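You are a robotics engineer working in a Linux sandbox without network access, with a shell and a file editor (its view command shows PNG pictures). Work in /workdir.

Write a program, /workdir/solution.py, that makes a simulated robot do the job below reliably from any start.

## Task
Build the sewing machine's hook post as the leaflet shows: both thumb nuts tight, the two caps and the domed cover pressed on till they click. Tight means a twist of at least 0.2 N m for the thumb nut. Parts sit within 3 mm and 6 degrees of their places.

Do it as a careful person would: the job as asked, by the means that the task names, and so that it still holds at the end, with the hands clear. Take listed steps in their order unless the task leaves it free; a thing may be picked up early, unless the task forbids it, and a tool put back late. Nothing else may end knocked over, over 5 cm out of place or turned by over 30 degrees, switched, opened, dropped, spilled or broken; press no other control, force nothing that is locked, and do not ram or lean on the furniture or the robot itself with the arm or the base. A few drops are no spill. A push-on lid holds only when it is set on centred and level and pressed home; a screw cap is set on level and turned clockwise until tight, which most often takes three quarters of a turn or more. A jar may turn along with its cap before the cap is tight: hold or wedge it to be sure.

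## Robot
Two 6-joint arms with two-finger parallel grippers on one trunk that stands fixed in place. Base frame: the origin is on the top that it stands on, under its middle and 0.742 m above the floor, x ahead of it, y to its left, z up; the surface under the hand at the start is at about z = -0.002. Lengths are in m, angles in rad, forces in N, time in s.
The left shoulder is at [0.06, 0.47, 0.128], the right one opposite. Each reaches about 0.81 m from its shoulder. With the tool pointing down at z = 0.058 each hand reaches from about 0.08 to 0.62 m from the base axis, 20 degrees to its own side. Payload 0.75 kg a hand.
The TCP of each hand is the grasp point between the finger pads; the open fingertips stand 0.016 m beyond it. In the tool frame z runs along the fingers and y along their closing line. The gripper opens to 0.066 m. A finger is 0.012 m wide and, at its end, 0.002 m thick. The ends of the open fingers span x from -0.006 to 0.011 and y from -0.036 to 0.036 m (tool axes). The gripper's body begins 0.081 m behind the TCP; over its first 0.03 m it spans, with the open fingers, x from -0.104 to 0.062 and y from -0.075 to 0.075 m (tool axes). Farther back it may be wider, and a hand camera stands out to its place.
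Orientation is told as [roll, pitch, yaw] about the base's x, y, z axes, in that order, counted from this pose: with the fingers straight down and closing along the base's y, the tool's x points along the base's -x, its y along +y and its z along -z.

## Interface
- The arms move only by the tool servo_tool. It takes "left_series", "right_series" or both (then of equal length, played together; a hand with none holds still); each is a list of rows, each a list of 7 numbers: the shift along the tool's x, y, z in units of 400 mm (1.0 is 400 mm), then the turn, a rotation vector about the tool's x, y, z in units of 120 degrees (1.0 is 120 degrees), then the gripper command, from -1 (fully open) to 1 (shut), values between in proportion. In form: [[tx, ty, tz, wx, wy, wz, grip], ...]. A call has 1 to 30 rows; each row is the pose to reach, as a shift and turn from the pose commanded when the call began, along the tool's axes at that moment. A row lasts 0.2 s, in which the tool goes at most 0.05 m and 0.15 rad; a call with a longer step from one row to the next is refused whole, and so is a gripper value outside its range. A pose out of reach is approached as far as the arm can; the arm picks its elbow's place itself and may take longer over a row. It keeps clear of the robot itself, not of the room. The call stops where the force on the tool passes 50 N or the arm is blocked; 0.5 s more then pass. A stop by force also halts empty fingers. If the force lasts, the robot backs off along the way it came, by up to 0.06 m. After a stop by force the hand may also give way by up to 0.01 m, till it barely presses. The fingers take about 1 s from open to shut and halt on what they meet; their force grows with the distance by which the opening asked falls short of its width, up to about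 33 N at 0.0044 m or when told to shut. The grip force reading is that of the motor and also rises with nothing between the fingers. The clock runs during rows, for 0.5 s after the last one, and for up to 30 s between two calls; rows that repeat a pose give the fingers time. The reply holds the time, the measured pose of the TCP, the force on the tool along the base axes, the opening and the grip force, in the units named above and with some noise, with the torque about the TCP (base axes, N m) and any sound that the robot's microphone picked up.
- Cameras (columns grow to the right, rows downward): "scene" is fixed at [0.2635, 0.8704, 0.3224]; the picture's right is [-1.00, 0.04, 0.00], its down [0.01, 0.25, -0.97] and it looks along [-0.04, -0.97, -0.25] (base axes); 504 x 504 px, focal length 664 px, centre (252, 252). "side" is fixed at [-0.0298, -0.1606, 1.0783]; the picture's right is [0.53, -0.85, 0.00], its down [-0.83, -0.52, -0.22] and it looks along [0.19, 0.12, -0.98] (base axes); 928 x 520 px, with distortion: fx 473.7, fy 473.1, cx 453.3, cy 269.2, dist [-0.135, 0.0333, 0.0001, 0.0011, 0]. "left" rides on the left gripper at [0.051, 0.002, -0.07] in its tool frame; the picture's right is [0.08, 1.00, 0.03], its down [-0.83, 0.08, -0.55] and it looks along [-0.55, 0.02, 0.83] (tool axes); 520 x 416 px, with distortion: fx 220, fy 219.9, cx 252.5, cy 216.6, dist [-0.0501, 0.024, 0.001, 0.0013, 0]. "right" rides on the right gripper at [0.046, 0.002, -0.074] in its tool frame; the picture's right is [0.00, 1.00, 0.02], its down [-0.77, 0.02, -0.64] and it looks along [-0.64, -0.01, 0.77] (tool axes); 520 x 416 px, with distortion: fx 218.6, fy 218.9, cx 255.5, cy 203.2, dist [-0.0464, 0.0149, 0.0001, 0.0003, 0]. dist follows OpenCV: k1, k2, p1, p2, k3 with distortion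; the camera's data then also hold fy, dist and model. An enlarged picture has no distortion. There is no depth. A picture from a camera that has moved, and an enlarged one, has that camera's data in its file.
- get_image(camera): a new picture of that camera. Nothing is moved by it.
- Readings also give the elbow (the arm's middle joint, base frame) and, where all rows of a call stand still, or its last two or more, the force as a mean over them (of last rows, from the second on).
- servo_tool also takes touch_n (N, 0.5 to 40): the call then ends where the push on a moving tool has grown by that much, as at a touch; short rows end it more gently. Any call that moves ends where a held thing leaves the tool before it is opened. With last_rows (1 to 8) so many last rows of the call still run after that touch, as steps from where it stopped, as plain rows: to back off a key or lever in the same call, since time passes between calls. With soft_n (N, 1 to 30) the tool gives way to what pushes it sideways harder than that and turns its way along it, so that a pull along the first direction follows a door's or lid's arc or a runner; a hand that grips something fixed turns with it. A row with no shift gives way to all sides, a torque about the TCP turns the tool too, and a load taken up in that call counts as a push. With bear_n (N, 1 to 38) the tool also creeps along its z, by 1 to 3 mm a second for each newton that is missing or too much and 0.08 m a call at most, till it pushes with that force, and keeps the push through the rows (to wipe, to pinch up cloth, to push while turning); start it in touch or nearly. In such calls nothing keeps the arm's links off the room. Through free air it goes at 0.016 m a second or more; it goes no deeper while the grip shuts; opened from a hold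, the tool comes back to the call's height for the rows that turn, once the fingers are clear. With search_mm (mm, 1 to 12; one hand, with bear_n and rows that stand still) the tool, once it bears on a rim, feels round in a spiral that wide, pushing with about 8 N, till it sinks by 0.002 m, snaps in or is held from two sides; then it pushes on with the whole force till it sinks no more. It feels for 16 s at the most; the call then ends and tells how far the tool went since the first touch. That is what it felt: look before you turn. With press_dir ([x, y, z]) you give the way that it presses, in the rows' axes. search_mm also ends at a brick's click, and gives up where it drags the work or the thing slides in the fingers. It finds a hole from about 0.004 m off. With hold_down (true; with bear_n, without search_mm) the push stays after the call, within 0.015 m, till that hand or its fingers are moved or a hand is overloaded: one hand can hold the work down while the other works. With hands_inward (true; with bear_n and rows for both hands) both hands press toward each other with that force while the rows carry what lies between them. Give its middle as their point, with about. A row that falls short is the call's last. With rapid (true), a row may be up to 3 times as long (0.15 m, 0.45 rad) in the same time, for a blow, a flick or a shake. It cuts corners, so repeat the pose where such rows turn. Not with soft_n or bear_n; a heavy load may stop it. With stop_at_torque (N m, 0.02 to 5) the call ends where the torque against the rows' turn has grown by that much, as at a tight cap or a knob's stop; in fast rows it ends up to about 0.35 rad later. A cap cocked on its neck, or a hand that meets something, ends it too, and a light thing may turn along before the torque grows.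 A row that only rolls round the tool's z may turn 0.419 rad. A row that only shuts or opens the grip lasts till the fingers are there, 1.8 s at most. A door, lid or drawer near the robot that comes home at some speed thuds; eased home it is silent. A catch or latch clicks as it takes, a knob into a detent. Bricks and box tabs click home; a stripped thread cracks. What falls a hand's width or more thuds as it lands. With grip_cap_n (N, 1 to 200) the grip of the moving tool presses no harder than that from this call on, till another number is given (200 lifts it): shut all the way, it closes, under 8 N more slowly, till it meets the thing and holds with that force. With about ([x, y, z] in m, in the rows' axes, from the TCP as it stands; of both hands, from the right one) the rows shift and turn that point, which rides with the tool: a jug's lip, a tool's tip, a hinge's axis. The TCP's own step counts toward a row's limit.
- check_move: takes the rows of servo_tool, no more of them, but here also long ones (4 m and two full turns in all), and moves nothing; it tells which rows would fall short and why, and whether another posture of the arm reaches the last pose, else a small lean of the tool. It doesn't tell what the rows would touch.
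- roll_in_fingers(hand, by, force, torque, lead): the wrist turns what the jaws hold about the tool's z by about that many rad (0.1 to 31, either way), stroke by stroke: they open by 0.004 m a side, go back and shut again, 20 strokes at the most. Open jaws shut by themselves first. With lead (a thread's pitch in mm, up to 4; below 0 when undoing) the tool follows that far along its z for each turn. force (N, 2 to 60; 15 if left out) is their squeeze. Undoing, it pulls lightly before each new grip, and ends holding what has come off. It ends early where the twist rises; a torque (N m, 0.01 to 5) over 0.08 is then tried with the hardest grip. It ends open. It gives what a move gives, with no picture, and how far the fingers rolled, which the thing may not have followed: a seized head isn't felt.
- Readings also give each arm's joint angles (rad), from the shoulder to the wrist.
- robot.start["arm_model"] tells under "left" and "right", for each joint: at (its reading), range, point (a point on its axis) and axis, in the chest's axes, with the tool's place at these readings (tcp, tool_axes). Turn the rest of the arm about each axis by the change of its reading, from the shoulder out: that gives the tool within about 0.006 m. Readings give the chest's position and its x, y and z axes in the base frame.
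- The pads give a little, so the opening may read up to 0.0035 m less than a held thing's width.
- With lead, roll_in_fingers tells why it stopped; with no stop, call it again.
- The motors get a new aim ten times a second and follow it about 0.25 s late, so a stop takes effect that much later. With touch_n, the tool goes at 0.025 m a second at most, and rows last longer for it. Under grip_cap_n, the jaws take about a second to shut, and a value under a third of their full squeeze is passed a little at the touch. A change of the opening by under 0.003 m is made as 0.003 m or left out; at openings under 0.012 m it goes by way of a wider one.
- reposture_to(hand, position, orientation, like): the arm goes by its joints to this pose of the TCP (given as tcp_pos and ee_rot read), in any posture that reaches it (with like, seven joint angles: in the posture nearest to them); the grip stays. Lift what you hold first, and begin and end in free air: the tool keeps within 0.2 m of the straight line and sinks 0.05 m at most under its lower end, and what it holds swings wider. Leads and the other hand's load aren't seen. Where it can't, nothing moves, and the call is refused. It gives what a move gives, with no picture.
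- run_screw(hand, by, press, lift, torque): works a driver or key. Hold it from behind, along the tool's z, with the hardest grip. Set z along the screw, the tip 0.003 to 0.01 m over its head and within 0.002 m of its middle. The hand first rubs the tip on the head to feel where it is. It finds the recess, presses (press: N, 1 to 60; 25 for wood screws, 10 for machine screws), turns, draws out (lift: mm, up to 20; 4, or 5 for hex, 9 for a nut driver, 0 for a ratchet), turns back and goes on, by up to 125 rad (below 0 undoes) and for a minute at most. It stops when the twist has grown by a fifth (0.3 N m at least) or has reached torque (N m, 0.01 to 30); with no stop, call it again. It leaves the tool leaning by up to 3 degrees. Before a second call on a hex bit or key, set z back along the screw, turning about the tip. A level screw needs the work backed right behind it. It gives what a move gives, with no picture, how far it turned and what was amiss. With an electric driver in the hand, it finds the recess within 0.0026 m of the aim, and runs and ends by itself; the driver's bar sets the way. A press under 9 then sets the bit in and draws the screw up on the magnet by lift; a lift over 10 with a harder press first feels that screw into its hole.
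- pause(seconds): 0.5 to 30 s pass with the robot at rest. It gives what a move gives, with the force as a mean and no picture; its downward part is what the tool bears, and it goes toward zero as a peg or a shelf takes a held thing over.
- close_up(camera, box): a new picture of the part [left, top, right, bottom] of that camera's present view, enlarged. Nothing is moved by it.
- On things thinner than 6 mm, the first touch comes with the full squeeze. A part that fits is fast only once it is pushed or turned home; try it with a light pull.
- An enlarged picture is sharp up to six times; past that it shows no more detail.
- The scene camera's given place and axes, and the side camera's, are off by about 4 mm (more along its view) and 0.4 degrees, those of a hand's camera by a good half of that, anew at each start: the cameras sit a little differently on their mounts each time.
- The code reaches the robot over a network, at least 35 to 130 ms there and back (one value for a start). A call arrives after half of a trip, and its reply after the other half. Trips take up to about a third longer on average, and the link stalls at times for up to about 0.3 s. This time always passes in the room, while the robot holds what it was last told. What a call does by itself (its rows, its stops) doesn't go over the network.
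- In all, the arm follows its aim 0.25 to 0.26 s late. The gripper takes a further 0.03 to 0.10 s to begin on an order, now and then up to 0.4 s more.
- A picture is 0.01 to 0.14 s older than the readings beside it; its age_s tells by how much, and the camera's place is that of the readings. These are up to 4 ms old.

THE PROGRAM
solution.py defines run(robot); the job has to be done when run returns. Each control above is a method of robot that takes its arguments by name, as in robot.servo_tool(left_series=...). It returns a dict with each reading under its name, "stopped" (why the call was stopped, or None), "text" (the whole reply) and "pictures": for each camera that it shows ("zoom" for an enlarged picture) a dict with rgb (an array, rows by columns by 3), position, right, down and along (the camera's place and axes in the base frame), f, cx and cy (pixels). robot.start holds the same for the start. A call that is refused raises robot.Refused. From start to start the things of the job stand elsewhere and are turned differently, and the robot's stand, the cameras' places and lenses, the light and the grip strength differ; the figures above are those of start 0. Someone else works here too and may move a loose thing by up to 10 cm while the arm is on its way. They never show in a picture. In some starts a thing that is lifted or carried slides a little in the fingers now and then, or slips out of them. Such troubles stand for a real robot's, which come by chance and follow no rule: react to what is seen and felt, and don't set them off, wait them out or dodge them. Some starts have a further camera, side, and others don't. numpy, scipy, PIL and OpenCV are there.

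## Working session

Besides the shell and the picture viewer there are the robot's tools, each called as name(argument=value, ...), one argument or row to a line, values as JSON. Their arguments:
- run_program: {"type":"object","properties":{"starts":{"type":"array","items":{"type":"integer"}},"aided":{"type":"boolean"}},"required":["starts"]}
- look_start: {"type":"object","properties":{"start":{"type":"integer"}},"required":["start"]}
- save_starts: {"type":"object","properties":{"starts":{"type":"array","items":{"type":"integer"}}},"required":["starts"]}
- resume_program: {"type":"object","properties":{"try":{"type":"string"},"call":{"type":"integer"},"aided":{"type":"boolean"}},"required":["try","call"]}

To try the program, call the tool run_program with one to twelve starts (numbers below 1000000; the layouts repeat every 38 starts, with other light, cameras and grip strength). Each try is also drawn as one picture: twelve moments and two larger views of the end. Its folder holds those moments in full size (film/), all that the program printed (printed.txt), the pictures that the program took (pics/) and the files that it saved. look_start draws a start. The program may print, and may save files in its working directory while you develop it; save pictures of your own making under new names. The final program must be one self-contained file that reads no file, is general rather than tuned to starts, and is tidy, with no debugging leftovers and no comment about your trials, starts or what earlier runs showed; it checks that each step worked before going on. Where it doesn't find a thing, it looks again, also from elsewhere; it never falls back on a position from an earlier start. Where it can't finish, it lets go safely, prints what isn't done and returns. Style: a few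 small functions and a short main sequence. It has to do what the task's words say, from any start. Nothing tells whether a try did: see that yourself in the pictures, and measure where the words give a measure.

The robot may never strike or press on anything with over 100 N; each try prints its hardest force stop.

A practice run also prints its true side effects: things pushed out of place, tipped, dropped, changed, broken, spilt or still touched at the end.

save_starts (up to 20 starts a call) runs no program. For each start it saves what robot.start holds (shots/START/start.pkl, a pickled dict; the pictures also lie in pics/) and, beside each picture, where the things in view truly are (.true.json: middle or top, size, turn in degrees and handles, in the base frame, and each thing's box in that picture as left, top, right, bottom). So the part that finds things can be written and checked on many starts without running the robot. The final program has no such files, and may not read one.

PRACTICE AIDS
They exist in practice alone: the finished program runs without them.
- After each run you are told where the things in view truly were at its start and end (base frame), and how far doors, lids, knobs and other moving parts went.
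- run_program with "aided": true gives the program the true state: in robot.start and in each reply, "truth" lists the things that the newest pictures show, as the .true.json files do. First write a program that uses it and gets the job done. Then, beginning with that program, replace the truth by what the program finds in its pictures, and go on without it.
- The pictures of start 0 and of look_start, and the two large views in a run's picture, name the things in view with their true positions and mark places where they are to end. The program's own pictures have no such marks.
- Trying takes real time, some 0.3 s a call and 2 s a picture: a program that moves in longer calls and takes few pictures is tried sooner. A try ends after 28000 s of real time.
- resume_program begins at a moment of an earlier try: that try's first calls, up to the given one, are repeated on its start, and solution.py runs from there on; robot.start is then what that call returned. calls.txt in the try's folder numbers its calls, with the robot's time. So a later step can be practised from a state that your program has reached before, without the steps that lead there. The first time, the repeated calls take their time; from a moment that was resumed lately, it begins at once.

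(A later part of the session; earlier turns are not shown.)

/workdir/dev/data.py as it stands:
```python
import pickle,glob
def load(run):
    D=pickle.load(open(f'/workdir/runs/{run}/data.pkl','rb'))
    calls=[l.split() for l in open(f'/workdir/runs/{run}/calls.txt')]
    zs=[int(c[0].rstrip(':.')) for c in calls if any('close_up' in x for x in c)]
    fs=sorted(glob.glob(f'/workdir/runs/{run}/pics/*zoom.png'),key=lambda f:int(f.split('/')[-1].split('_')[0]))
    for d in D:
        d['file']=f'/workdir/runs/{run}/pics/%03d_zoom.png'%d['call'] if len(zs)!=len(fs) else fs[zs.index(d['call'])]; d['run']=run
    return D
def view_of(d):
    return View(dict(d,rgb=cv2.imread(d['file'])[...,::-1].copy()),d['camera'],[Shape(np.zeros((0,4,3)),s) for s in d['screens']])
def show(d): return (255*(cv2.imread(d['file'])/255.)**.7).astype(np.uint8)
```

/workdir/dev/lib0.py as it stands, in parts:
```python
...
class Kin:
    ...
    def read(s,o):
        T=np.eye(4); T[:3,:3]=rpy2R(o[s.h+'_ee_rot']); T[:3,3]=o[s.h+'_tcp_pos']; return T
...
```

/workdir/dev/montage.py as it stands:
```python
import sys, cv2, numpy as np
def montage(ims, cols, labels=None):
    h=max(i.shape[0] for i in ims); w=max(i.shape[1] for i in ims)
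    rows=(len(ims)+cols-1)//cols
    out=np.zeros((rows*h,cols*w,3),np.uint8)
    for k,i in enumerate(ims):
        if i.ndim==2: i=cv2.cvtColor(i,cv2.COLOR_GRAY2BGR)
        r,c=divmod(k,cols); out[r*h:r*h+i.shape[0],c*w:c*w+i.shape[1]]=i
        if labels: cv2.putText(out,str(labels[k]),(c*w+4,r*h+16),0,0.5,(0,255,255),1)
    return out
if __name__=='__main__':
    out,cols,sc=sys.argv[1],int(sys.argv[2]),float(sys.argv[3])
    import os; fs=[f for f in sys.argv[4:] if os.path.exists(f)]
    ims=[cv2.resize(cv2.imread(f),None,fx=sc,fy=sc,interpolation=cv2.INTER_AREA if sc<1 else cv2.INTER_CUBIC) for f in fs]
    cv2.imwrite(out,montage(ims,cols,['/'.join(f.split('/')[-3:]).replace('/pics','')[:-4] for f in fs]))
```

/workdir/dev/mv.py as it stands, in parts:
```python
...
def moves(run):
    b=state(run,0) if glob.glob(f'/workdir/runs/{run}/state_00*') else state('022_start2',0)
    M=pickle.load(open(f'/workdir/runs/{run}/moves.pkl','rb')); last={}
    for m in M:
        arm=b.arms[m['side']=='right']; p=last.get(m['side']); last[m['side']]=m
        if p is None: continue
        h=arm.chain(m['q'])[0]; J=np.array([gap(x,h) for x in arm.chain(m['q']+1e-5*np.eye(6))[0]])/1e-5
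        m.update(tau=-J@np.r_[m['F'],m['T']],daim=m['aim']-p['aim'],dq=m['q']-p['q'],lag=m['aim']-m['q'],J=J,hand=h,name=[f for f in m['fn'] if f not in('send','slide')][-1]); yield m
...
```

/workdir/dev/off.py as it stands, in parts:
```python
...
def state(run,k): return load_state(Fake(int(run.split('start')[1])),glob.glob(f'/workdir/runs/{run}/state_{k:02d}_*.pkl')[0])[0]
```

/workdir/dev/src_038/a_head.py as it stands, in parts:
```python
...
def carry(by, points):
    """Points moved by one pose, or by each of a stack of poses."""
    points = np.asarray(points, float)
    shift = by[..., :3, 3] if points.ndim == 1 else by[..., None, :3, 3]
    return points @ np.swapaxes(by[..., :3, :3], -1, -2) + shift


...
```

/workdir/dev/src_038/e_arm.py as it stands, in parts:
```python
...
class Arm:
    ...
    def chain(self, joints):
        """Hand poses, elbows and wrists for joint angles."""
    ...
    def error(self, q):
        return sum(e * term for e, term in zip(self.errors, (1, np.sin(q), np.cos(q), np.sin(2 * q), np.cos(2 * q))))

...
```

```bash
cd /workdir && cp /tmp/final_038.py solution.py; cat dev/src/dbg.py; cat dev/sk; cat dev/vf
```

```text
class _Debug:
    def __init__(s): s.t0=time.time(); s.n=0; s.seen={}; s.calls=0; s.data=[]; s.moves=[]; s.truth=None; s.sim=0; s.verbose=False
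    def wrap(s,robot):
        np.set_printoptions(precision=2,suppress=True,linewidth=200)
        class W:
            start=robot.start; Refused=robot.Refused
            def __getattr__(w,name):
                def f(**k):
                    s.calls+=1; o=getattr(robot,name)(**k)
                    s.truth=o.get('truth') or s.truth; s.seen.update({(t['name'],tuple(t['centre'])):t for t in o.get('truth') or []}); s.sim=o.get('time_s',s.sim); return o
                return f
        s.truth=robot.start.get('truth'); s.robot=W(); s.f=open('log.txt','w'); return s.robot
    def log(s,*a):
        print('[%d %.0fs %.0fr]'%(s.calls,s.sim,time.time()-s.t0),*[('%.4g'%x if isinstance(x,float) else x) for x in a],file=s.f,flush=True)
    def call(s,arm,n,opt):
        o=arm.reply; s.moves.append(dict(call=s.calls,side=arm.side,n=n,aim=arm.solve(arm.aim),q=arm.solve(arm.read),F=arm.force,T=o[arm.side+'_ft_torque'],fn=[f.name for f in traceback.extract_stack()][-5:-1])); extra=[l for l in o['text'].split('\n') if not l.startswith(('time_s','left_','right_','chest','left joints','right joints'))]
        if extra or s.verbose: s.log('   ',arm.side[0],n,opt or '',(arm.hand[:3,3]*1e3).round(1),'F',arm.force,'T',o[arm.side+'_ft_torque'],'w',arm.opening*1e3,o[arm.side+'_grip_force'],*extra)
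    def pic(s,tag,view,shapes=(),others=()):
        cv2.imwrite('v%04d_%s.jpg'%(s.calls,tag.replace(' ','_')),overlay(view,list(shapes),others),[1,90])
    def keep(s,tag,view,**k):
        s.data.append(dict(tag=tag,call=s.calls,f=view.f,cx=view.centre[0]+.5,cy=view.centre[1]+.5,camera=view.camera,screens=[x.moved(view.camera).solids for x in view.screens],**k))
    def pano(s,bench,view,i,names,hunches):
        s.n+=1; cv2.imwrite('pano%d.png'%s.n,view.rgb[...,::-1]); s.keep('pano',view,i=s.n,known=[(t.name,t.pose) for t in bench.known],names=names,origin=bench.origin,scale=bench.scale,leaflet=bench.leaflet.solids,hunches=[(t.name,t.pose,[round(x[0],2) for x in v]) for t,v in hunches.items()]); pickle.dump(s.data.pop(),open('pano%d.pkl'%s.n,'wb')); s.log('pano',s.n,'missing',len(names),names if len(names)<5 else '')
        if not names and s.truth:
            T=[(TRUE_NAMES.get(t['name']),np.array(t['centre'])) for t in s.seen.values()]
            s.log('SURVEY',i,[(t.name,round(d*1e3)) for t in bench.loose if not t.astray for d in [min([norm(c-t.middle) for n,c in T if n==t.name],default=0)] if d>.012])
    def dump(s):
        if s.truth:
            s.seen={}
            for cam in s.robot.start['pictures']:
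                if cam in('scene','side'): s.robot.get_image(camera=cam)
            pickle.dump(list(s.seen.values()),open('end.pkl','wb'))
        s.log('END'); pickle.dump(s.data,open('data.pkl','wb')); pickle.dump(s.moves,open('moves.pkl','wb'))
    def where(s,name):
        if s.truth:
            s.seen={}
            for cam in 'scene','side','left','right':
                try: s.robot.get_image(camera=cam)
                except s.robot.Refused: pass
            s.log('WHERE',[(name,(np.array(t['centre'])*1e3).round().tolist(),t['tilt'],t['yaw']) for t in s.seen.values() if TRUE_NAMES.get(t['name'])==name])
    def absent(s,bench,step):
        p=step.place(bench); s.log('ABSENT'); offset(bench,Thing(step.name,bench.shape(step.name),p.pose),p)
    def shot(s,tag,P,k=6,cams=('scene','side')):
        for cam in cams:
            p=s.robot.start['pictures'].get(cam)
            if p is None: continue
            d=np.array(P)-p['position']; x,y=d@p['right']/(d@p['along']),d@p['down']/(d@p['along']); r=x*x+y*y
            if 'dist' in p: m=1+p['dist'][0]*r+p['dist'][1]*r*r; x*=m; y*=m
            H,W=p['rgb'].shape[:2]; u=np.clip(x*p['f']+p['cx'],W/2/k,W-W/2/k); v=np.clip(y*p['f']+p['cy'],H/2/k,H-H/2/k)
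            z=s.robot.close_up(camera=cam,box=[int(u-W/2/k),int(v-H/2/k),int(u+W/2/k),int(v+H/2/k)])['pictures']['zoom']
            im=z['rgb'][...,::-1]; c=max(0,(im.shape[1]-520)//2)
            cv2.imwrite('v%04d_%s_%s.jpg'%(s.calls,tag.replace(' ','_'),cam),(255*(im[:,c:c+520]/255.)**.7).astype(np.uint8),[1,90])
DBG=_Debug()
TRUE_NAMES={'flanged bush':'bush','short feed shaft':'short shaft','long hook shaft':'long shaft','post column':'column','head plate':'head plate','ball bearing':'bearing','rotary hook':'hook','green bobbin':'bobbin','feed wheel':'wheel','thumb nut':'nut','bobbin cap':'bobbin cap','needle plate cap':'needle cap','domed cover':'dome','shaft block':'shaft block','slotted block':'wheel block'}
def from_truth(bench,truth):
    T={}
    for t in truth:
        n=TRUE_NAMES.get(t['name'])
        if n and 'block' not in n:
            sh=bench.shape(n); c=sh.corners; R=turns(Z,t['yaw']*DEG)@(turns(Y,np.pi/2) if n in('dome','wheel') else np.eye(3))
            bench.loose.append(Thing(n,sh,pose(t['centre']-R@(c.min(0)+c.max(0))/2,R))); T[n]=bench.loose[-1].pose
    a,b=T['long shaft'][:3,3],T['short shaft'][:3,3]
    bench.loose.append(Thing('shaft block',bench.shape('shaft block'),pose([*((a+b)/2)[:2],bench.level],Z*np.arctan2(*(a-b)[1::-1]))))
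    bench.loose.append(Thing('wheel block',bench.shape('wheel block'),pose([*T['wheel'][:2,3],bench.level],T['wheel'][:3,:3]@turns(Y,-np.pi/2))))
    bench.unseen=[]
    c=[t for t in truth if t['name']=='post column'][0]; DBG.log('true scale',c['size'][0]/.194,'level',c['foot_top_z'][0])
def save_state(bench,k):
    th=lambda L:[(t.name,t.pose,t.seat,t.rise) for t in L]; DBG.log('STEP',k); DBG.log('mem',resource.getrusage(0).ru_maxrss//1024)
    pickle.dump(dict(k=k,calls=DBG.calls,scale=bench.scale,origin=bench.origin,built=th(bench.built),loose=th(bench.loose),leaflet=bench.leaflet and bench.leaflet.solids,
        arms=[{n:getattr(a,n) for n in('errors','mount','seen_mount','given_mount','shoulder','links','limits')}|dict(lens=dict(a.lens,rgb=a.lens['rgb'][...,:0])) for a in bench.arms]),open('state_%02d_%d.pkl'%(k,DBG.calls),'wb'))
def load_state(robot,f):
    S=pickle.load(open(f,'rb')); bench=object.__new__(Bench); bench.arms=[]
    for side,d in zip(('left','right'),S['arms']):
        a=object.__new__(Arm); a.__dict__.update(d,robot=robot,side=side,clicked=False,fix=np.eye(4),jaws=WIDE,load=None,grasp=None); a.note(robot.start); a.aim=a.read; bench.arms.append(a)
    bench.__dict__.update(random=np.random.default_rng(0),scale=S['scale'],origin=S['origin'],leaflet=S['leaflet'] and Shape(np.zeros((0,4,3)),S['leaflet']),unseen=[],active=None,sightings=[],letdowns=[],mirages=[])
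    bench.built,bench.loose=([Thing(n,bench.shape(n),*p) for n,*p in S[k]] for k in('built','loose')); DBG.calls=S['calls']
    return bench,S['k']
RESUME=None
#!/usr/bin/env python3
# sk RUN step [laststep]: compact story of steps
import sys,re
run=sys.argv[1]; a=int(sys.argv[2]); b=int(sys.argv[3]) if sys.argv[3:] else a; k=-1; out=''
num=lambda s:[float(x) for x in re.findall(r'-?\d+\.?\d*(?:e[-+]\d+)?',s)]
for l in open(f'/workdir/runs/{run}/log.txt'):
    m=re.match(r'\[(\d+) \S+ \S+\] +(\S+)(.*)',l)
    if not m: continue
    c,tag,r=m.groups()
    if tag=='STEP': k=int(r)
    if not a<=k<=b: continue
    v=num(r)
    if tag=='plan': out+=f'\n{c} plan{r}'
    elif tag=='pre': out+=' pre%.2f'%v[0]
    elif tag=='gripped': out+=' w%.1f/%.1f'%(v[0],v[1])
    elif tag=='load' and (v[0]<.55 or abs(v[5])>30 or max(map(abs,v[1:4]))>1): out+=' L(%.2f x%.1f z%.1f r%d)'%(v[0],v[1],v[3],v[5])
    elif tag=='align' and (v[0]<.5 or max(map(abs,v[1:4]))>2): out+=' A(%.2f %.1f,%.1f,%.1f)'%tuple(v[:4])
    elif tag=='sink': out+=' %.1f:%d'%(-v[2],v[8])+('(%.0f,%.0f)'%(v[0],v[1]) if abs(complex(v[0],v[1]))>1.6 else '')
    elif tag=='left': out+=' =%.1f @%s\n     '%(v[0],c)
    elif tag=='CHECK': out+=' C(%.2f %.1f)'%(v[0],v[4])
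    elif tag=='TROUBLE': out+=f' !!{c}'+r.split('[')[0]
    elif tag in('heard','pressed','SURVEY','pick','WHERE','ABSENT'): out+=f' <{tag}{r[:100]}>'
    elif 'stopped' in r and 'torque grew' not in r: out+=' <'+r[r.index('stopped'):][:80]+'>'
    elif 'reach' in r: out+=' <'+r[r.index('(row'):][:60]+'>'
print(out)
#!/usr/bin/env python3
# vf PREFIX: verdict lines for runs
import sys,re,glob,pickle,os,numpy as np
for d in sorted(glob.glob('/workdir/runs/%s*'%sys.argv[1]),key=lambda d:int(re.findall(r'\d+',d)[-1])):
    if not os.path.exists(d+'/log.txt'): continue
    L=open(d+'/log.txt').read().split('\n'); k=-1; snaps=[]; tw={}; tr=[]; hard=0; thud=[]
    for l in L:
        m=re.match(r'\[(\d+) \S+ \S+\] +(\S+)(.*)',l)
        if not m: continue
        c,tag,r=m.groups()
        if tag=='STEP': k=int(r)
        if tag=='heard': (snaps if 'snap' in r or 'click' in r else thud).append(k)
        if tag=='twist': tw[k]=r.split()
        if tag=='TROUBLE': tr.append('%d@%s%s'%(k,c,r.split('[')[0][:42]))
    print(d.split('/')[-1],'last step',k,'snaps',snaps,'other',thud,'nuts',[(v[0],v[1],v[2]) for v in tw.values()],tr)
```

```bash
cd /workdir && cat dev/src/j_plan.py; cat dev/src/f_bench.py
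```

```text
# ---------------------------------------------------------------- choosing grasps

LEANS = np.arange(-90, 91, 15) * DEG
PAD, TIP = np.array([[3, 0, 12], [3, 0, 16]]) * MM
PRESS_SPAN, FIRM, TIGHT = 15 * MM, 30, 0.2


@dataclass
class Hold:
    """Where the fingers take a part (mm): across what width, how far down, how deep, and how they are turned."""
    width: float
    lowest: float
    depth: float = 4
    turn: tuple = UPRIGHT
    awkward: float = 0

    def grips(self, scale):
        """Hand poses in the part's frame, leaning about the closing line."""
        for lean in LEANS:
            height = self.lowest * scale + self.depth * np.cos(lean) + 5 * abs(np.sin(lean))
            yield (pose(turn=np.array(self.turn) * DEG) @ pose(Z * height * MM, turns(Y, lean) @ DOWN)
                   @ pose(np.array([-3, 0, self.depth - 16]) * MM))


def alike(count, middle=None):
    """The turns that leave a part as it is; with a middle height, it may also be turned over."""
    over = [] if middle is None else [pose(2 * middle * MM * Z, X * np.pi)]
    return np.array([pose(turn=Z * 2 * np.pi * k / count) @ flip for flip in [np.eye(4), *over] for k in range(count)])


HANDLING = {
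    "bush": (alike(24), [Hold(23, 20), Hold(16, -12, 4, OVERTURNED, 1)]),
    "long shaft": (alike(24), [Hold(10, 132, 10), Hold(10, 80, 3, awkward=2)]),
    "short shaft": (alike(24), [Hold(10, 114, 10), Hold(10, 70, 3, awkward=2)]),
    "column": (alike(2), [Hold(42, 92, 12)]),
    "nut": (alike(24), [Hold(27, 11, 8), Hold(18, -10, 4, OVERTURNED, 1)]),
    "head plate": (alike(1), [Hold(42, 8), Hold(42, 8, turn=(0, 0, 180))]),
    "bearing": (alike(24), [Hold(22, 2)]),
    "hook": (alike(24), [Hold(32, 4, 6)]),
    "bobbin": (alike(24), [Hold(25, 5)]),
    "bobbin cap": (alike(24), [Hold(27, 2)]),
    "wheel": (alike(24, 0), [Hold(6, 1, turn=ON_SIDE), Hold(26, -1.5, awkward=2)]),
    "needle cap": (alike(2), [Hold(36, 3, 5), Hold(26, 3, 5, turn=(0, 0, 90))]),
    "dome": (alike(24), [Hold(41.6, 21, 9), Hold(41.6, -25, 9, OVERTURNED, 1)]),
}


@dataclass
class Place:
    """Where a part rests, how far it must rise to come free, and how far it may drop into it."""
    pose: np.ndarray
    rise: float = 25 * MM
    drop: float = 0.0
    gate: float = 0.0
    push: float = 3.0
    host: Thing = None


HOVER = 20 * MM


def is_blocked(eyes, targets, obstacles):
    """Whether something stands in each line of sight, other than right at its target."""
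    line = np.linspace(eyes, targets, 16)[:11]
    return np.min([shape.distance(line.reshape(-1, 3), 0.01).reshape(11, -1) for shape in obstacles], (0, 1)) < 3 * MM


def effort(bench, arm, thing, place, grips, width):
    """How awkward each grip is at a place, for each way round of the part; infinite where it cannot be done."""
    hands = place.pose @ HANDLING[thing.name][0][:, None] @ grips
    joints = arm.solve(np.array([raised(hands, h) for h in np.linspace(place.drop, place.rise + HOVER, 3)]))
    ease = arm.ease(joints).min(0) - np.maximum(abs(np.diff(joints, axis=0)).max((0, -1)) - 0.6, 0)
    fair, result = (ease > 0) & (hands[..., 2, 2] < 0.1), np.full(ease.shape, np.inf)
    if fair.any():
        hands, joints = hands[fair], joints[:, fair]
        obstacles, eyes, pads = bench.obstacles(None, [thing]), carry(hands, arm.mount[:3, 3]), carry(hands, PAD)
        room, sight = gaps(arm, joints, obstacles, width + 10 * MM).min(0), unit(eyes - pads)
        from_trunk = clearance(arm, joints - arm.error(joints), [NO_GO]).min(0)
        cost = (np.exp(-ease[fair] / 0.15) + 1.5 * (1 + hands[:, 2, 2]) + np.exp(-room[:, 12:] / (4 * MM)).sum(1) / 1.5
                + 3 * np.exp(-from_trunk / (12 * MM)) + 0.5 * np.exp((sight[:, 2] - 1) / 0.04)
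                + 3 * np.exp((arm.limits[0, 2] - joints[0, :, 2]) / 0.3))
        for target in pads, replace(thing, pose=place.pose).middle:
            cost += 0.8 * is_blocked(eyes, target, obstacles)
        for letdown in bench.letdowns:
            cost += 2 * np.exp(-norm((hands - letdown) * [1, 1, 1, 10], axis=(1, 2)) ** 2)
        result[fair] = np.where(room.min(1) > 0.2 * MM, cost, np.inf)
    return result


def plan(bench, thing, goal):
    """The arm, its pose and the width with which to take a thing, and the place to bring it to next."""
    ways, holds = HANDLING[thing.name]
    choices = [(arm, np.array(list(hold.grips(bench.scale))), hold.width * MM * bench.scale)
               for arm in bench.arms for hold in holds]

    def efforts(place):
        return np.array([effort(bench, arm, thing, place, *rest) for arm, *rest in choices])

    first = efforts(Place(thing.pose, thing.rise)) + [[[hold.awkward]] for hold in holds * 2]
    places, table, onward = [goal], np.array([efforts(goal).min(1)]), np.zeros(1)
    if (first.min(1) + table).min() > 4:
        places += free_places(bench, thing)
        table = np.array([efforts(place).min(1) + (place.host is None) * (1 - abs(place.pose[2, 2]))
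                          for place in places])
        hops, onward = (table[:, None] + table).min((2, 3)) + 1, np.r_[0, [np.inf] * (len(places) - 1)]
        for _ in range(3):
            onward = np.minimum(onward, (hops + onward).min(1))
    total = first.min(1) + table + onward[:, None, None]
    where, choice, lean = np.unravel_index(total.argmin(), total.shape)
    DBG.log('plan', thing.name, total.min(), 'via', where, choices[choice][0].side, choice, 'lean', LEANS[lean] / DEG)  #D
    if np.isinf(total.min()):
        bench.mirages.append(replace(thing))
        raise Lost(thing, "seems to lie where no hand can take it")
    arm, grips, width = choices[choice]
    return arm, thing.pose @ ways[first[choice, :, lean].argmin()] @ grips[lean], width, places[where]


def free_places(bench, thing):
    """Places on the bare table where a thing can be put down and taken anew."""
    others, poses = bench.obstacles(None, [thing])[1:], []
    grid = itertools.product(np.arange(0.1, 0.5, 0.02), np.arange(-0.3, 0.31, 0.02), [bench.level + 8 * MM])
    spots = np.array(list(grid))
    room = np.min([shape.distance(spots, 0.12) for shape in others], axis=0) - 0.1 * abs(spots[:, 1])
    for _ in range(3):
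        spot = spots[room.argmax()]
        room[norm(spots - spot, axis=1) < 0.12] = -1
        for tilt in RESTS[thing.name]:
            poses += [pose(spot * [1, 1, 0]) @ rest for rest in rests(bench, thing.name, tilt, count=10)]
    outline = thing.shape.balls()[:, :3]
    return [Place(p) for p in poses if min(other.distance(carry(p, outline), 1.0).min() for other in others) > 12 * MM]


def plan_stroke(bench, nut, place):
    """The arm, and its poses, for the longest easy clockwise swing around a nut."""
    grips, options = np.array(list(HANDLING["nut"][1][0].grips(bench.scale))), []
    hands = place.pose @ alike(24)[:, None] @ grips
    for arm in bench.arms:
        costs, joints = effort(bench, arm, nut, Place(place.pose, 10 * MM), grips, 35 * MM), arm.solve(hands)
        for first, count, lean in itertools.product(range(24), range(3, 11), range(len(grips))):
            run = (first - np.arange(count)) % 24, lean
            if abs(np.diff(joints[run], axis=0)).max() < 0.6:
                options.append((costs[run].max() + 40 / count, arm, hands[run]))
    cost, arm, hands = min(options, key=lambda option: option[0])
    DBG.log('stroke', cost, arm.side, len(hands), np.degrees(np.arccos(-hands[0, 2, 2])))  #D
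    if np.isinf(cost):
        raise Trouble("no hand can turn the nut")
    return arm, hands


def plan_press(bench, thing, place):
    """The arm, its pose with the fingertips on top of a part, and the point between the tips that bears on it."""
    top, span = pose(thing.shape.corners[:, 2].max() * Z, Z * np.pi / 2), PRESS_SPAN * bench.scale
    tips = TIP + np.outer(np.sign(LEANS[3:10].round(3)), -6 * MM * X)
    grips = np.array([top @ pose(turn=turns(Y, lean) @ DOWN) @ pose(-tip) for lean, tip in zip(LEANS[3:10], tips)])
    costs = np.array([effort(bench, arm, thing, Place(place.pose, 15 * MM), grips, span - 8 * MM)
                      for arm in bench.arms])
    costs += 2.5 * abs(LEANS[3:10])
    if np.isinf(costs.min()):
        raise Trouble(f"no hand can press the {thing.name}")
    side, way, lean = np.unravel_index(costs.argmin(), costs.shape)
    DBG.log('plan press', costs.min(), side, LEANS[3 + lean] / DEG)  #D
    return bench.arms[side], place.pose @ HANDLING[thing.name][0][way] @ grips[lean], tips[lean]


# ---------------------------------------------------------------- the bench

@dataclass(eq=False)
class Thing:
    name: str
    shape: Shape
    pose: np.ndarray
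    seat: np.ndarray = None
    rise: float = 25 * MM
    astray: bool = False
    handled: bool = False
    stuck: bool = False

    @property
    def body(self):
        return self.shape.moved(self.pose)

    @property
    def middle(self):
        corners = self.shape.corners
        return carry(self.pose, (corners.min(0) + corners.max(0)) / 2)

    def overlaps(self, other):
        allowed = -4 * MM if "block" in self.name + other.name else 3 * MM
        return any(a.shape.distance(carry(inv(a.pose), [b.middle]), 0.1)[0] < allowed
                   for a, b in [(self, other), (other, self)])

    def matches(self, other):
        cosines = (self.pose * other.pose)[:3, 2 * (self.name in ROUND):3].sum(0)
        return self.name == other.name and norm(self.middle - other.middle) < 12 * MM and cosines.min() > 0.97


class Bench:
    """What is known of the work: the plate, the parts on it, and the loose things around it."""

    def __init__(self, robot):
        if RESUME: return  #D
        self.arms = [Arm(robot, side) for side in ("left", "right")]
        self.random = np.random.default_rng(0)
        self.scale, self.origin, self.leaflet, self.active = 1.0, None, None, None
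        self.built, self.loose, self.sightings, self.letdowns, self.mirages = [], [], [], [], []
        self.unseen = [HEADROOM]

    @property
    def level(self):
        return self.origin[2, 3]

    @property
    def known(self):
        return [t for t in self.built + self.loose if not t.astray]

    @property
    def clicked(self):
        return any(arm.clicked for arm in self.arms)

    def shape(self, name):
        return SHAPES[name].moved(scale=self.scale)

    def screens(self, but=()):
        """What may stand in a camera's way."""
        return [TRUNK, *filter(None, [self.leaflet]), *(t.body.blank() for t in self.known if t not in but)]

    def obstacles(self, arm, but=()):
        room = block((900, 700, -50), (900, 700, 0)) + block((900, 50, 0), (900, 50, 900)).at((0, 425, 0))
        leaflet = self.leaflet or LEAFLET.moved(self.origin @ pose(0.14 * Y), 1.55)
        things = [t.body for t in self.known if t not in but]
        return [room.moved(self.origin), leaflet, NO_GO, *self.unseen, *things,
                *(other.bulk() for other in self.arms if arm and other is not arm)]


def gaps(arm, joints, obstacles, opening=WIDE, load=None):
    """The room around each ball of the arm and its load, in each posture."""
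    centres, radii = arm.balls(joints, opening, load)
    points = centres.reshape(-1, 3)
    distance = np.min([shape.distance(points, 0.08) for shape in obstacles], axis=0)
    return distance.reshape(centres.shape[:-1]) - radii


def clearance(*args):
    return gaps(*args).min(-1)


def route(bench, arm, goal):
    """A smooth way through joint space to a hand pose that keeps clear of everything."""
    ends = arm.solve(np.array([arm.hand, goal]))
    obstacles = bench.obstacles(arm, [arm.load])
    load = arm.load.shape.moved(arm.grasp) if arm.load else None
    t = np.linspace(0, 1, 41)[:, None]
    line, waves = ends[0] + t * (ends[1] - ends[0]), np.sin(np.pi * t * [1, 2, 3])
    at_ends, eased = clearance(arm, ends, obstacles, arm.opening, load), min(0, arm.ease(ends).min())

    def judge(bends):
        joints = line + waves @ bends
        hands = arm.chain(joints)[0][..., :3, 3]
        away = norm(hands[:, :, None] - hands[:, None, [0, -1]], axis=-1)
        wanted = np.minimum(30 * MM, (at_ends + 0.15 * away).min(-1))
        lack = np.maximum(wanted - clearance(arm, joints, obstacles, arm.opening, load), 0)
        lack += 0.2 * np.maximum(eased - arm.ease(joints), 0)
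        length = (np.diff(joints, axis=1) ** 2 @ [3, 3, 2, 1, 1, 0.5]).sum(1)
        return lack.mean(1) + 0.2 * lack.max(1) + 0.002 * length, lack.max(1)

    bends = np.zeros((7, 3, 6))
    bends[:, :, 1] = -np.outer([0, 0.05, 0.1, 0.2, 0.3, 0.45, 0.6], [1, 0, 0.25])
    for attempt in range(40):
        cost, lack = judge(bends)
        best, lack = bends[cost.argmin()], lack[cost.argmin()]
        if lack < (2 + 0.2 * attempt) * MM:
            t = np.linspace(0, 1, 400)[:, None]
            DBG.log('route', attempt, lack * 1e3) if attempt > 5 else 0  #D
            return ends[0] + t * (ends[1] - ends[0]) + np.sin(np.pi * t * [1, 2, 3]) @ best
        bends = best + bench.random.normal(size=(16, 3, 6)) * np.linspace(0, 0.25, 16)[:, None, None] / [[1], [2], [3]]
    raise Trouble("no clear way for the arm")


def travel(bench, arm, goal):
    """Bring the hand to a pose by a clear way."""
    arm.fix = np.eye(4)
    for _ in range(3):
        joints = route(bench, arm, goal)
        hands = arm.chain(joints)[0]
        shifts = norm(np.diff(hands[:, :3, 3], axis=0), axis=1)
        twists = norm(np.diff(hands[:, :3, :3], axis=0), axis=(1, 2)) / np.sqrt(2)
        swings = abs(np.diff(joints, axis=0)).max(1)
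        rows = np.r_[0, np.max([shifts / 0.035, twists / 0.13, swings / 0.16], 0).cumsum()]
        marks = np.searchsorted(rows, np.linspace(0, rows[-1], int(rows[-1]) + 2)[1:] - 1e-9)
        if arm.send(hands[marks], hold=2) or norm(gap(goal, arm.hand) / spread(25, 8)) < 1:
            return
    raise Trouble("the arm was stopped on its way")


def vantages(bench, arm, targets, near, far, slant):
    """Reachable, clear hand poses from which the camera sees each target, so far off the fingers' direction."""
    count = len(targets)
    sight = turns(Y, -slant) @ Z
    lean = Rotation.from_rotvec(bench.random.normal(size=(count, 3)) * [0.45, 0.45, 0]).as_matrix()
    hands = np.tile(np.eye(4), (count, 1, 1))
    hands[:, :3, :3] = lean @ turns(Z, bench.random.uniform(0, 2 * np.pi, count)) @ DOWN @ turns(Y, slant)
    sights = arm.mount[:3, 3] + bench.random.uniform(near, far, (count, 1)) * sight
    hands[:, :3, 3] = targets - np.einsum("nij,nj->ni", hands[:, :3, :3], sights)
    hands = hands[arm.ease(arm.solve(hands)) > 0.1]
    stands = [other.bulk(hand=home(other)) for other in bench.arms if other is not arm]
    return hands[clearance(arm, arm.solve(hands), [*bench.obstacles(None), *stands]) > 25 * MM]


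def home(arm):
    return pose(arm.shoulder + [0.2, 0, 0.16], DOWN)


def parked(arm):
    return norm(gap(home(arm), arm.hand)[:3]) < 0.04


def take_turn(bench, arm=None):
    """Clear the bench for one arm: any other folds away in front of its own shoulder."""
    for other in bench.arms:
        if other is not arm and not parked(other):
            travel(bench, other, home(other))
    bench.active = arm


# ---------------------------------------------------------------- calibration

def find_fingers(arm):
    """Correct the camera's place on the hand by where it sees the fingertips."""
    tips = both_fingers(FINGERTIP, arm.opening)
    view = arm.look(carry(arm.hand, tips.edges[tips.edges[:, 0, 2] > 0, 0]))
    view.screens, ahead = [], view.camera[:3, 2]
    guesses = sweep(view, tips, [pose(ahead * d * MM) @ arm.hand for d in range(-8, 9)], 40, 3, plane=ahead)
    match = max((fit([view], tips, guess, spread(2.5, 0.15)) for _, guess in guesses), key=lambda m: m.quality)
    DBG.log('fingers', arm.side, match.quality, gap(inv(arm.hand) @ match.pose, np.eye(4)) * 1e3)  #D
    if match.quality > 0.55:
        arm.mount = inv(match.pose) @ view.camera
    arm.seen_mount = arm.mount


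def find_plate(bench):
    """A first pose of the plate, which is bolted down facing the robot, from whichever hand sees it best."""
    for pitch, x in (0.1, 0.27), (-0.1, 0.27), (0.25, 0.24), (0, 0.33), (0, 0.2):
        matches = []
        for arm in sorted(bench.arms, key=lambda arm: abs(arm.hand[1, 3])):
            side = np.sign(arm.shoulder[1])
            arm.slide(pose([x, 0.14 * side, 0.29], turns(X, -0.3 * side) @ turns(Y, pitch) @ DOWN), 25 * MM)
            view = arm.look()
            places = [view.hit(view.size * [u, 0.22], np.zeros(3)) for u in (0.25, 0.5, 0.75)]
            guesses = [pose(p, Z * a * DEG) for p in places for a in range(-150, -29, 3)]
            for _, guess in sweep(view, PLATE, guesses, 90, 3, keep=10):
                matches.append(fit([view], PLATE, guess, spread(20, 4), blur=8))
        best = max(matches, key=lambda m: m.quality * min(m.length / 600, 1))
        DBG.log('plate', best.quality, best.length, gap(best.pose, np.eye(4)))  #D
        if best.quality > 0.65:
            return pose(best.pose[:3, 3], Z * np.arctan2(best.pose[1, 0], best.pose[0, 0]))
    raise Trouble("the base plate is not to be seen")


def sight_plate(bench, arm):
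    """Measure the plate from where the hand is, and renew the calibration."""
    plate, first = bench.shape("plate"), sum(s[0] is arm for s in bench.sightings) < 2
    view = arm.look(carry(bench.origin, plate.corners), 40 if first else 5)
    guesses = [bench.origin @ pose(turn=Z * a * DEG) for a in (range(-12, 13, 3) if first else [0])]
    match = max((fit([view], plate, guess, spread(15, 4 if first else 1.5), blur=8)
                 for _, guess in sweep(view, plate, guesses, 75, 3)), key=lambda m: m.quality)
    DBG.keep('sight', view, pose=match.pose, scale=bench.scale, side=arm.side, read=arm.read, mount=arm.seen_mount)  #D
    DBG.log('sight', arm.side, match.quality, gap(match.pose, bench.origin) * 1e3)  #D
    if match.quality > 0.65:
        weight = np.linalg.cholesky(inv(inv(match.information + np.eye(6)) + np.diag(spread(0.2, 0.05) ** 2))).T
        seen = inv(view.camera) @ match.pose
        bench.sightings.append((arm, arm.read, pose(seen[:3, 3] / bench.scale, seen[:3, :3]), weight))
        adjust(bench)


def adjust(bench):
    """The joint errors, camera mounts, plate pose and size of the parts that best explain all sightings."""
    start, sizes = bench.origin, np.array([0.04, 0.004, 0.004, 0.003, 0.003])[:, None]

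    def misfit(x):
        bench.origin, bench.scale = nudge(start, np.r_[x[:3], 0, 0, x[3]] * 0.01), 1 + 0.05 * x[4]
        misses = [x[4:], [(bench.level + 0.005) / 0.006]]
        for arm, own in zip(bench.arms, x[5:].reshape(2, 6, 6)):
            step = own[5] * spread(0.4, 0.25)
            arm.errors, arm.mount = own[:5] * sizes, pose(step[:3], step[3:]) @ arm.seen_mount
            sightings = [s[1:] for s in bench.sightings if s[0] is arm]
            if sightings:
                reads, seen, weights = map(np.array, zip(*sightings))
                seen[:, :3, 3] *= bench.scale
                off = inv(bench.origin) @ arm.true(reads) @ arm.mount @ seen
                off = np.c_[off[:, :3, 3], Rotation.from_matrix(off[:, :3, :3]).as_rotvec()]
                off = np.einsum("nij,nj->ni", weights, off)
                misses.append((off / (1 + (off / 4) ** 2) ** 0.25).ravel())
        return np.concatenate(misses)

    misfit(least_squares(misfit, np.zeros(77), max_nfev=25).x)
    bench.built = [Thing("plate", bench.shape("plate"), bench.origin, bench.origin)]


def calibrate(bench):
    """Learn where each hand truly is by looking at the plate in many postures."""
    for arm in bench.arms:
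        find_fingers(arm)
    bench.origin = find_plate(bench)
    for arm in bench.arms:
        sight_plate(bench, arm)
    for arm in bench.arms:
        take_turn(bench, arm)
        hands = vantages(bench, arm, [bench.origin[:3, 3]] * 1500, 0.22, 0.46, 7 * DEG)
        joints, visited = arm.solve(hands) * [3, 2, 2, 1, 1, 0.4], [arm.solve(arm.hand) * [3, 2, 2, 1, 1, 0.4]]
        chosen = []
        for _ in range(7):
            chosen.append(norm(joints[:, None] - np.array(visited), axis=2).min(1).argmax())
            visited.append(joints[chosen[-1]])
        for k in sorted(chosen, key=lambda k: joints[k, 5]):
            with suppress(Trouble):
                travel(bench, arm, hands[k])
                sight_plate(bench, arm)
        if sum(s[0] is arm for s in bench.sightings) < 4:
            raise Trouble(f"the {arm.side} hand could not be calibrated")
    DBG.log('calibrated', bench.scale, gap(bench.origin, np.eye(4)) * 1e3, [a.errors[0] * 1e3 for a in bench.arms])  #D
```

```bash
cd /workdir && cat dev/off.py | head -30; cat > /tmp/a.py <<'E'
exec(open('/workdir/dev/off.py').read())
import glob
np.set_printoptions(precision=1,suppress=True,linewidth=200)
for d in sorted(glob.glob('/workdir/runs/03[67]_*')):
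    run=d.split('/')[-1]
    try: M=pickle.load(open(d+'/moves.pkl','rb'))
    except: continue
    b=state(run,5)
    L=[l for l in open(d+'/log.txt') if ' twist 0 ' in l or ' stroke ' in l]
    for s,l in zip(L[::2],L[1::2]):
        c=int(l[1:].split()[0]); i=[k for k,m in enumerate(M) if m['call']==c][0]
        a=b.arms[M[i]['side']=='right']
        P=lambda m: carry(a.chain(m['q']+a.error(m['q']))[0],PAD)
        R=lambda m: carry(a.chain(m['q'])[0],PAD)
        print(run[4:],s.split('stroke')[1].strip(),'model',(P(M[i+1])-P(M[i-1]))*1e3,'read',(R(M[i+1])-R(M[i-1]))*1e3,'lag0',(M[i-2]['aim']-M[i-2]['q'])[:3]*1e3,'lag1',(M[i]['aim']-M[i]['q'])[:3]*1e3,'F',M[i]['F'])
E
python3 /tmp/a.py
```

```text
"""offline: exec this; bench=state(run,k)"""
import glob,sys
for f in ['a_head','dbg']+[p.split('/')[-1][:-3] for p in sorted(glob.glob('/workdir/dev/src/[b-y]_*.py'))]: exec(compile(open(f'/workdir/dev/src/{f}.py').read(),f,'exec'))
exec(open('/workdir/dev/data.py').read()); sys.path.insert(0,'/workdir/dev')
from montage import montage
np.set_printoptions(precision=2,suppress=True,linewidth=200); DBG.f=sys.stdout; DBG.pic=lambda *a,**k:0
class Fake:
    def __init__(s,n): s.start=pickle.load(open(f'/workdir/shots/{n%38}/start.pkl','rb'))
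def state(run,k): return load_state(Fake(int(run.split('start')[1])),glob.glob(f'/workdir/runs/{run}/state_{k:02d}_*.pkl')[0])[0]
start100 7.173 right 8 30 model [ 3.7 -0.6  0.3] read [5.6 2.3 5.4] lag0 [-4.3 -0.2  8.7] lag1 [-3.2  5.1 -1.8] F [ 1.3  0.6 -2.4]
start100 6.904 left 8 45 model [-5.6  2.4  0.4] read [-5.7  1.9  2.3] lag0 [ 7.5 23.3 15.3] lag1 [-10.1  19.3  11.2] F [-2.7  0.4  4.5]
start106 6.072 right 8 30 model [2.8 1.1 0.6] read [ 2.2  0.8 -1.6] lag0 [  3.4 -14.7  -4.6] lag1 [  5.3 -15.   -0.1] F [ 4.2  2.9 -0.4]
start106 5.385 left 9 30 model [-3.9 -0.9  0.1] read [ 0.4  0.7 -0.3] lag0 [-2.2  4.  17. ] lag1 [-0.9 10.6 12.1] F [-5.7  4.4  3.8]
start108 6.864 right 7 30 model [ 2.5  0.2 -0.8] read [ 4.1 -2.4  6.1] lag0 [1.4 7.1 6.6] lag1 [ 3.8 12.   6.5] F [-1.4 -4.  12.3]
start108 8.31 left 6 60 model [-6.4  5.4 -1.1] read [-17.3  -8.9  11.1] lag0 [-10.7  11.9   5. ] lag1 [-11.1  18.3  -9.2] F [-8.8 11.5  2.5]
start113 6.683 right 7 15 model [ 4.1  0.8 -0.8] read [2.1 2.8 3.7] lag0 [1.3 6.1 3.9] lag1 [6.5 4.5 7.1] F [4.3 4.6 7.3]
start113 6.743 left 7 15 model [-2.  -0.2 -0.4] read [-2.  -2.   1.3] lag0 [-0.9  4.9 11.8] lag1 [ 1.8 11.6  5.9] F [-6.8  9.1  5.1]
start76 6.517 right 7 30 model [2.5 1.1 0.2] read [ 0.8  4.4 -5.3] lag0 [-2.2  4.3 12.2] lag1 [ 3.2  9.4 14.5] F [ 0.1 -2.8 11.7]
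start76 6.512 left 7 15 model [-3.7 -1.  -0.1] read [-0.9  0.4 -0.6] lag0 [ 5.9 14.   0.2] lag1 [ 9.2 20.7 -5.8] F [-4.7  7.7  5.3]
start85 5.828 right 9 30 model [0.  0.5 0.1] read [0.6 0.5 0.9] lag0 [-1.1  4.5  4.9] lag1 [-2.   7.8  1.6] F [-2.4 -5.5  4.3]
start85 6.999 left 7 30 model [-0.6  0.3  0. ] read [ 0.9  4.2 -6. ] lag0 [ 6.2 16.5  9.7] lag1 [-5.6 17.2  5.4] F [-6.5  5.5  2.8]
start87 6.96 right 7 15 model [ 2.6  0.3 -0.4] read [2.3 0.4 0.1] lag0 [4.1 1.5 5.2] lag1 [9.8 4.3 1.2] F [ 0.2 -0.7  1.9]
start87 6.945 left 7 15 model [-3.4 -0.  -0.7] read [-4.3  1.5 -2.5] lag0 [-1.1  6.9  5.2] lag1 [-1.7 13.7  2.7] F [-2.6  2.9  4.7]
start91 6.716 right 7 30 model [ 3.4 -1.1 -0.8] read [ 5.1 -2.2 -3.2] lag0 [ 4.1 -1.1  0.3] lag1 [  8.    1.  -11.3] F [ 0.9 -0.7  0.1]
start91 6.424 left 7 15 model [ 0.2  0.4 -0.4] read [-1.7  1.2 -0.9] lag0 [-4.1  4.6 11.9] lag1 [-4.6 11.1  7.3] F [-6.5  8.3  3.3]
start102 6.64 right 8 30 model [ 3.   0.1 -0.1] read [  8.1  -8.8 -12.4] lag0 [-0.  -0.9 -0.5] lag1 [ 2.   2.3 -4.6] F [-2.5 -4.4  0.2]
start102 6.987 left 7 30 model [-3.   0.4  0.1] read [-2.4  1.9 -1.8] lag0 [-3.6 -0.2  6.7] lag1 [-8.9  4.8 -1. ] F [-7.3  4.4  0. ]
start103 6.618 right 7 15 model [ 2.9 -0.7 -0.4] read [-0.7 -3.  -3.6] lag0 [-5.8  3.5 -1.2] lag1 [-3.3  8.4 -3.4] F [-3.7 -4.   6. ]
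start103 6.711 left 7 15 model [-2.5  0.6 -0.5] read [-2.8 -0.9  1. ] lag0 [-3.9 -3.4 25.1] lag1 [-4.3  4.4 21.3] F [-6.7  8.9  6.8]
start84 7.034 right 7 45 model [ 3.3  3.  -0.2] read [-1.1 10.   2.2] lag0 [1.8 2.6 1.8] lag1 [2.5 7.6 3.8] F [-1.3 -5.3  9.6]
start84 5.354 left 9 30 model [-3.6 -0.  -0.7] read [-1.8  4.1 -5.8] lag0 [-1.9 10.7 13.7] lag1 [-5.2 16.4  2.6] F [-7.3 12.2  1.7]
start86 6.971 right 7 15 model [ 3.1 -0.  -0.3] read [ 3.6 -2.3 -3.1] lag0 [-0.6  9.5  3.9] lag1 [1.5 9.8 9.2] F [3.3 3.6 4.2]
start86 6.892 left 7 30 model [-3.5  0.9 -0.5] read [-1.7  7.6 -2.5] lag0 [4.3 7.1 8.1] lag1 [ 3.8 12.2  5.5] F [-9.  10.4  5.2]
start88 5.413 right 9 30 model [ 0.2 -0.4 -0. ] read [ 0.2 -0.4  0. ] lag0 [-1.6  8.2  1.2] lag1 [-1.4 12.6  0.1] F [ 0.6 -0.4  0.8]
start88 6.457 left 7 15 model [ 1.7 -0.6 -0.2] read [ 2.1 -0.  -1. ] lag0 [-2.3  8.4  0.8] lag1 [-7.8  6.8  5.1] F [-6.6  8.9  0.1]
start89 5.589 right 9 30 model [ 3.4  0.  -1.3] read [ 1.1 -0.9 -1.3] lag0 [ 4.9  2.  23.6] lag1 [ 6.1  9.2 11.5] F [-0.7 -0.9  2.9]
start89 6.629 left 7 15 model [-0.4  0.3 -0.7] read [-0.7 -7.9  6.4] lag0 [-9.3 15.5  2.6] lag1 [-8.2 17.1  4.7] F [-4.8  7.   4.3]
start95 7.477 right 6 30 model [ 0.8  0.2 -0.3] read [ 1.1 -2.  -1. ] lag0 [ 1.8 10.   1.9] lag1 [ 7.  14.7  4.7] F [-4.2 -8.4 16. ]
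start95 5.674 left 9 30 model [-0.1  0.1 -0.1] read [-0.4  0.2 -0.2] lag0 [-5.6 -2.1 15.9] lag1 [-11.   -4.3  23. ] F [-7.8  9.2  2.3]
start96 7.579 right 7 45 model [ 3.6  0.6 -1.8] read [ 9.6 -9.2 -3.9] lag0 [3.4 2.4 3.1] lag1 [10.9  7.3  3.4] F [-5.4 -9.6 11.2]
start96 6.221 left 9 30 model [-6.  -0.7 -0.5] read [  1.8   7.8 -10.8] lag0 [-3.6 -4.1  6.8] lag1 [-4.3  5.7 -0.6] F [-10.2  14.6   5.6]
start97 6.747 right 7 15 model [ 3.3  0.8 -0.2] read [ 5.2  0.  -3.1] lag0 [-4.5  6.9  1.7] lag1 [-1.5  1.4  9.5] F [2.7 5.4 7. ]
start97 6.713 left 7 15 model [-0.2 -0.3 -0.3] read [ 0.1 -0.8  0.3] lag0 [ 2.3 18.2  3.1] lag1 [ 2.5 24.4 -5.4] F [-3.9  5.3  2. ]
start99 8.26 right 6 60 model [4.3 3.6 2. ] read [  6.2 -12.8  -6.7] lag0 [-2.9  3.6  4. ] lag1 [1.  0.3 9.4] F [ 0.7 -2.6  4.4]
start99 7.625 left 7 45 model [-2.2  2.3  0.4] read [0.2 7.2 0.3] lag0 [-12.4  -4.7  15.4] lag1 [-18.3  -3.8  16. ] F [-5.   6.4  1.7]
```

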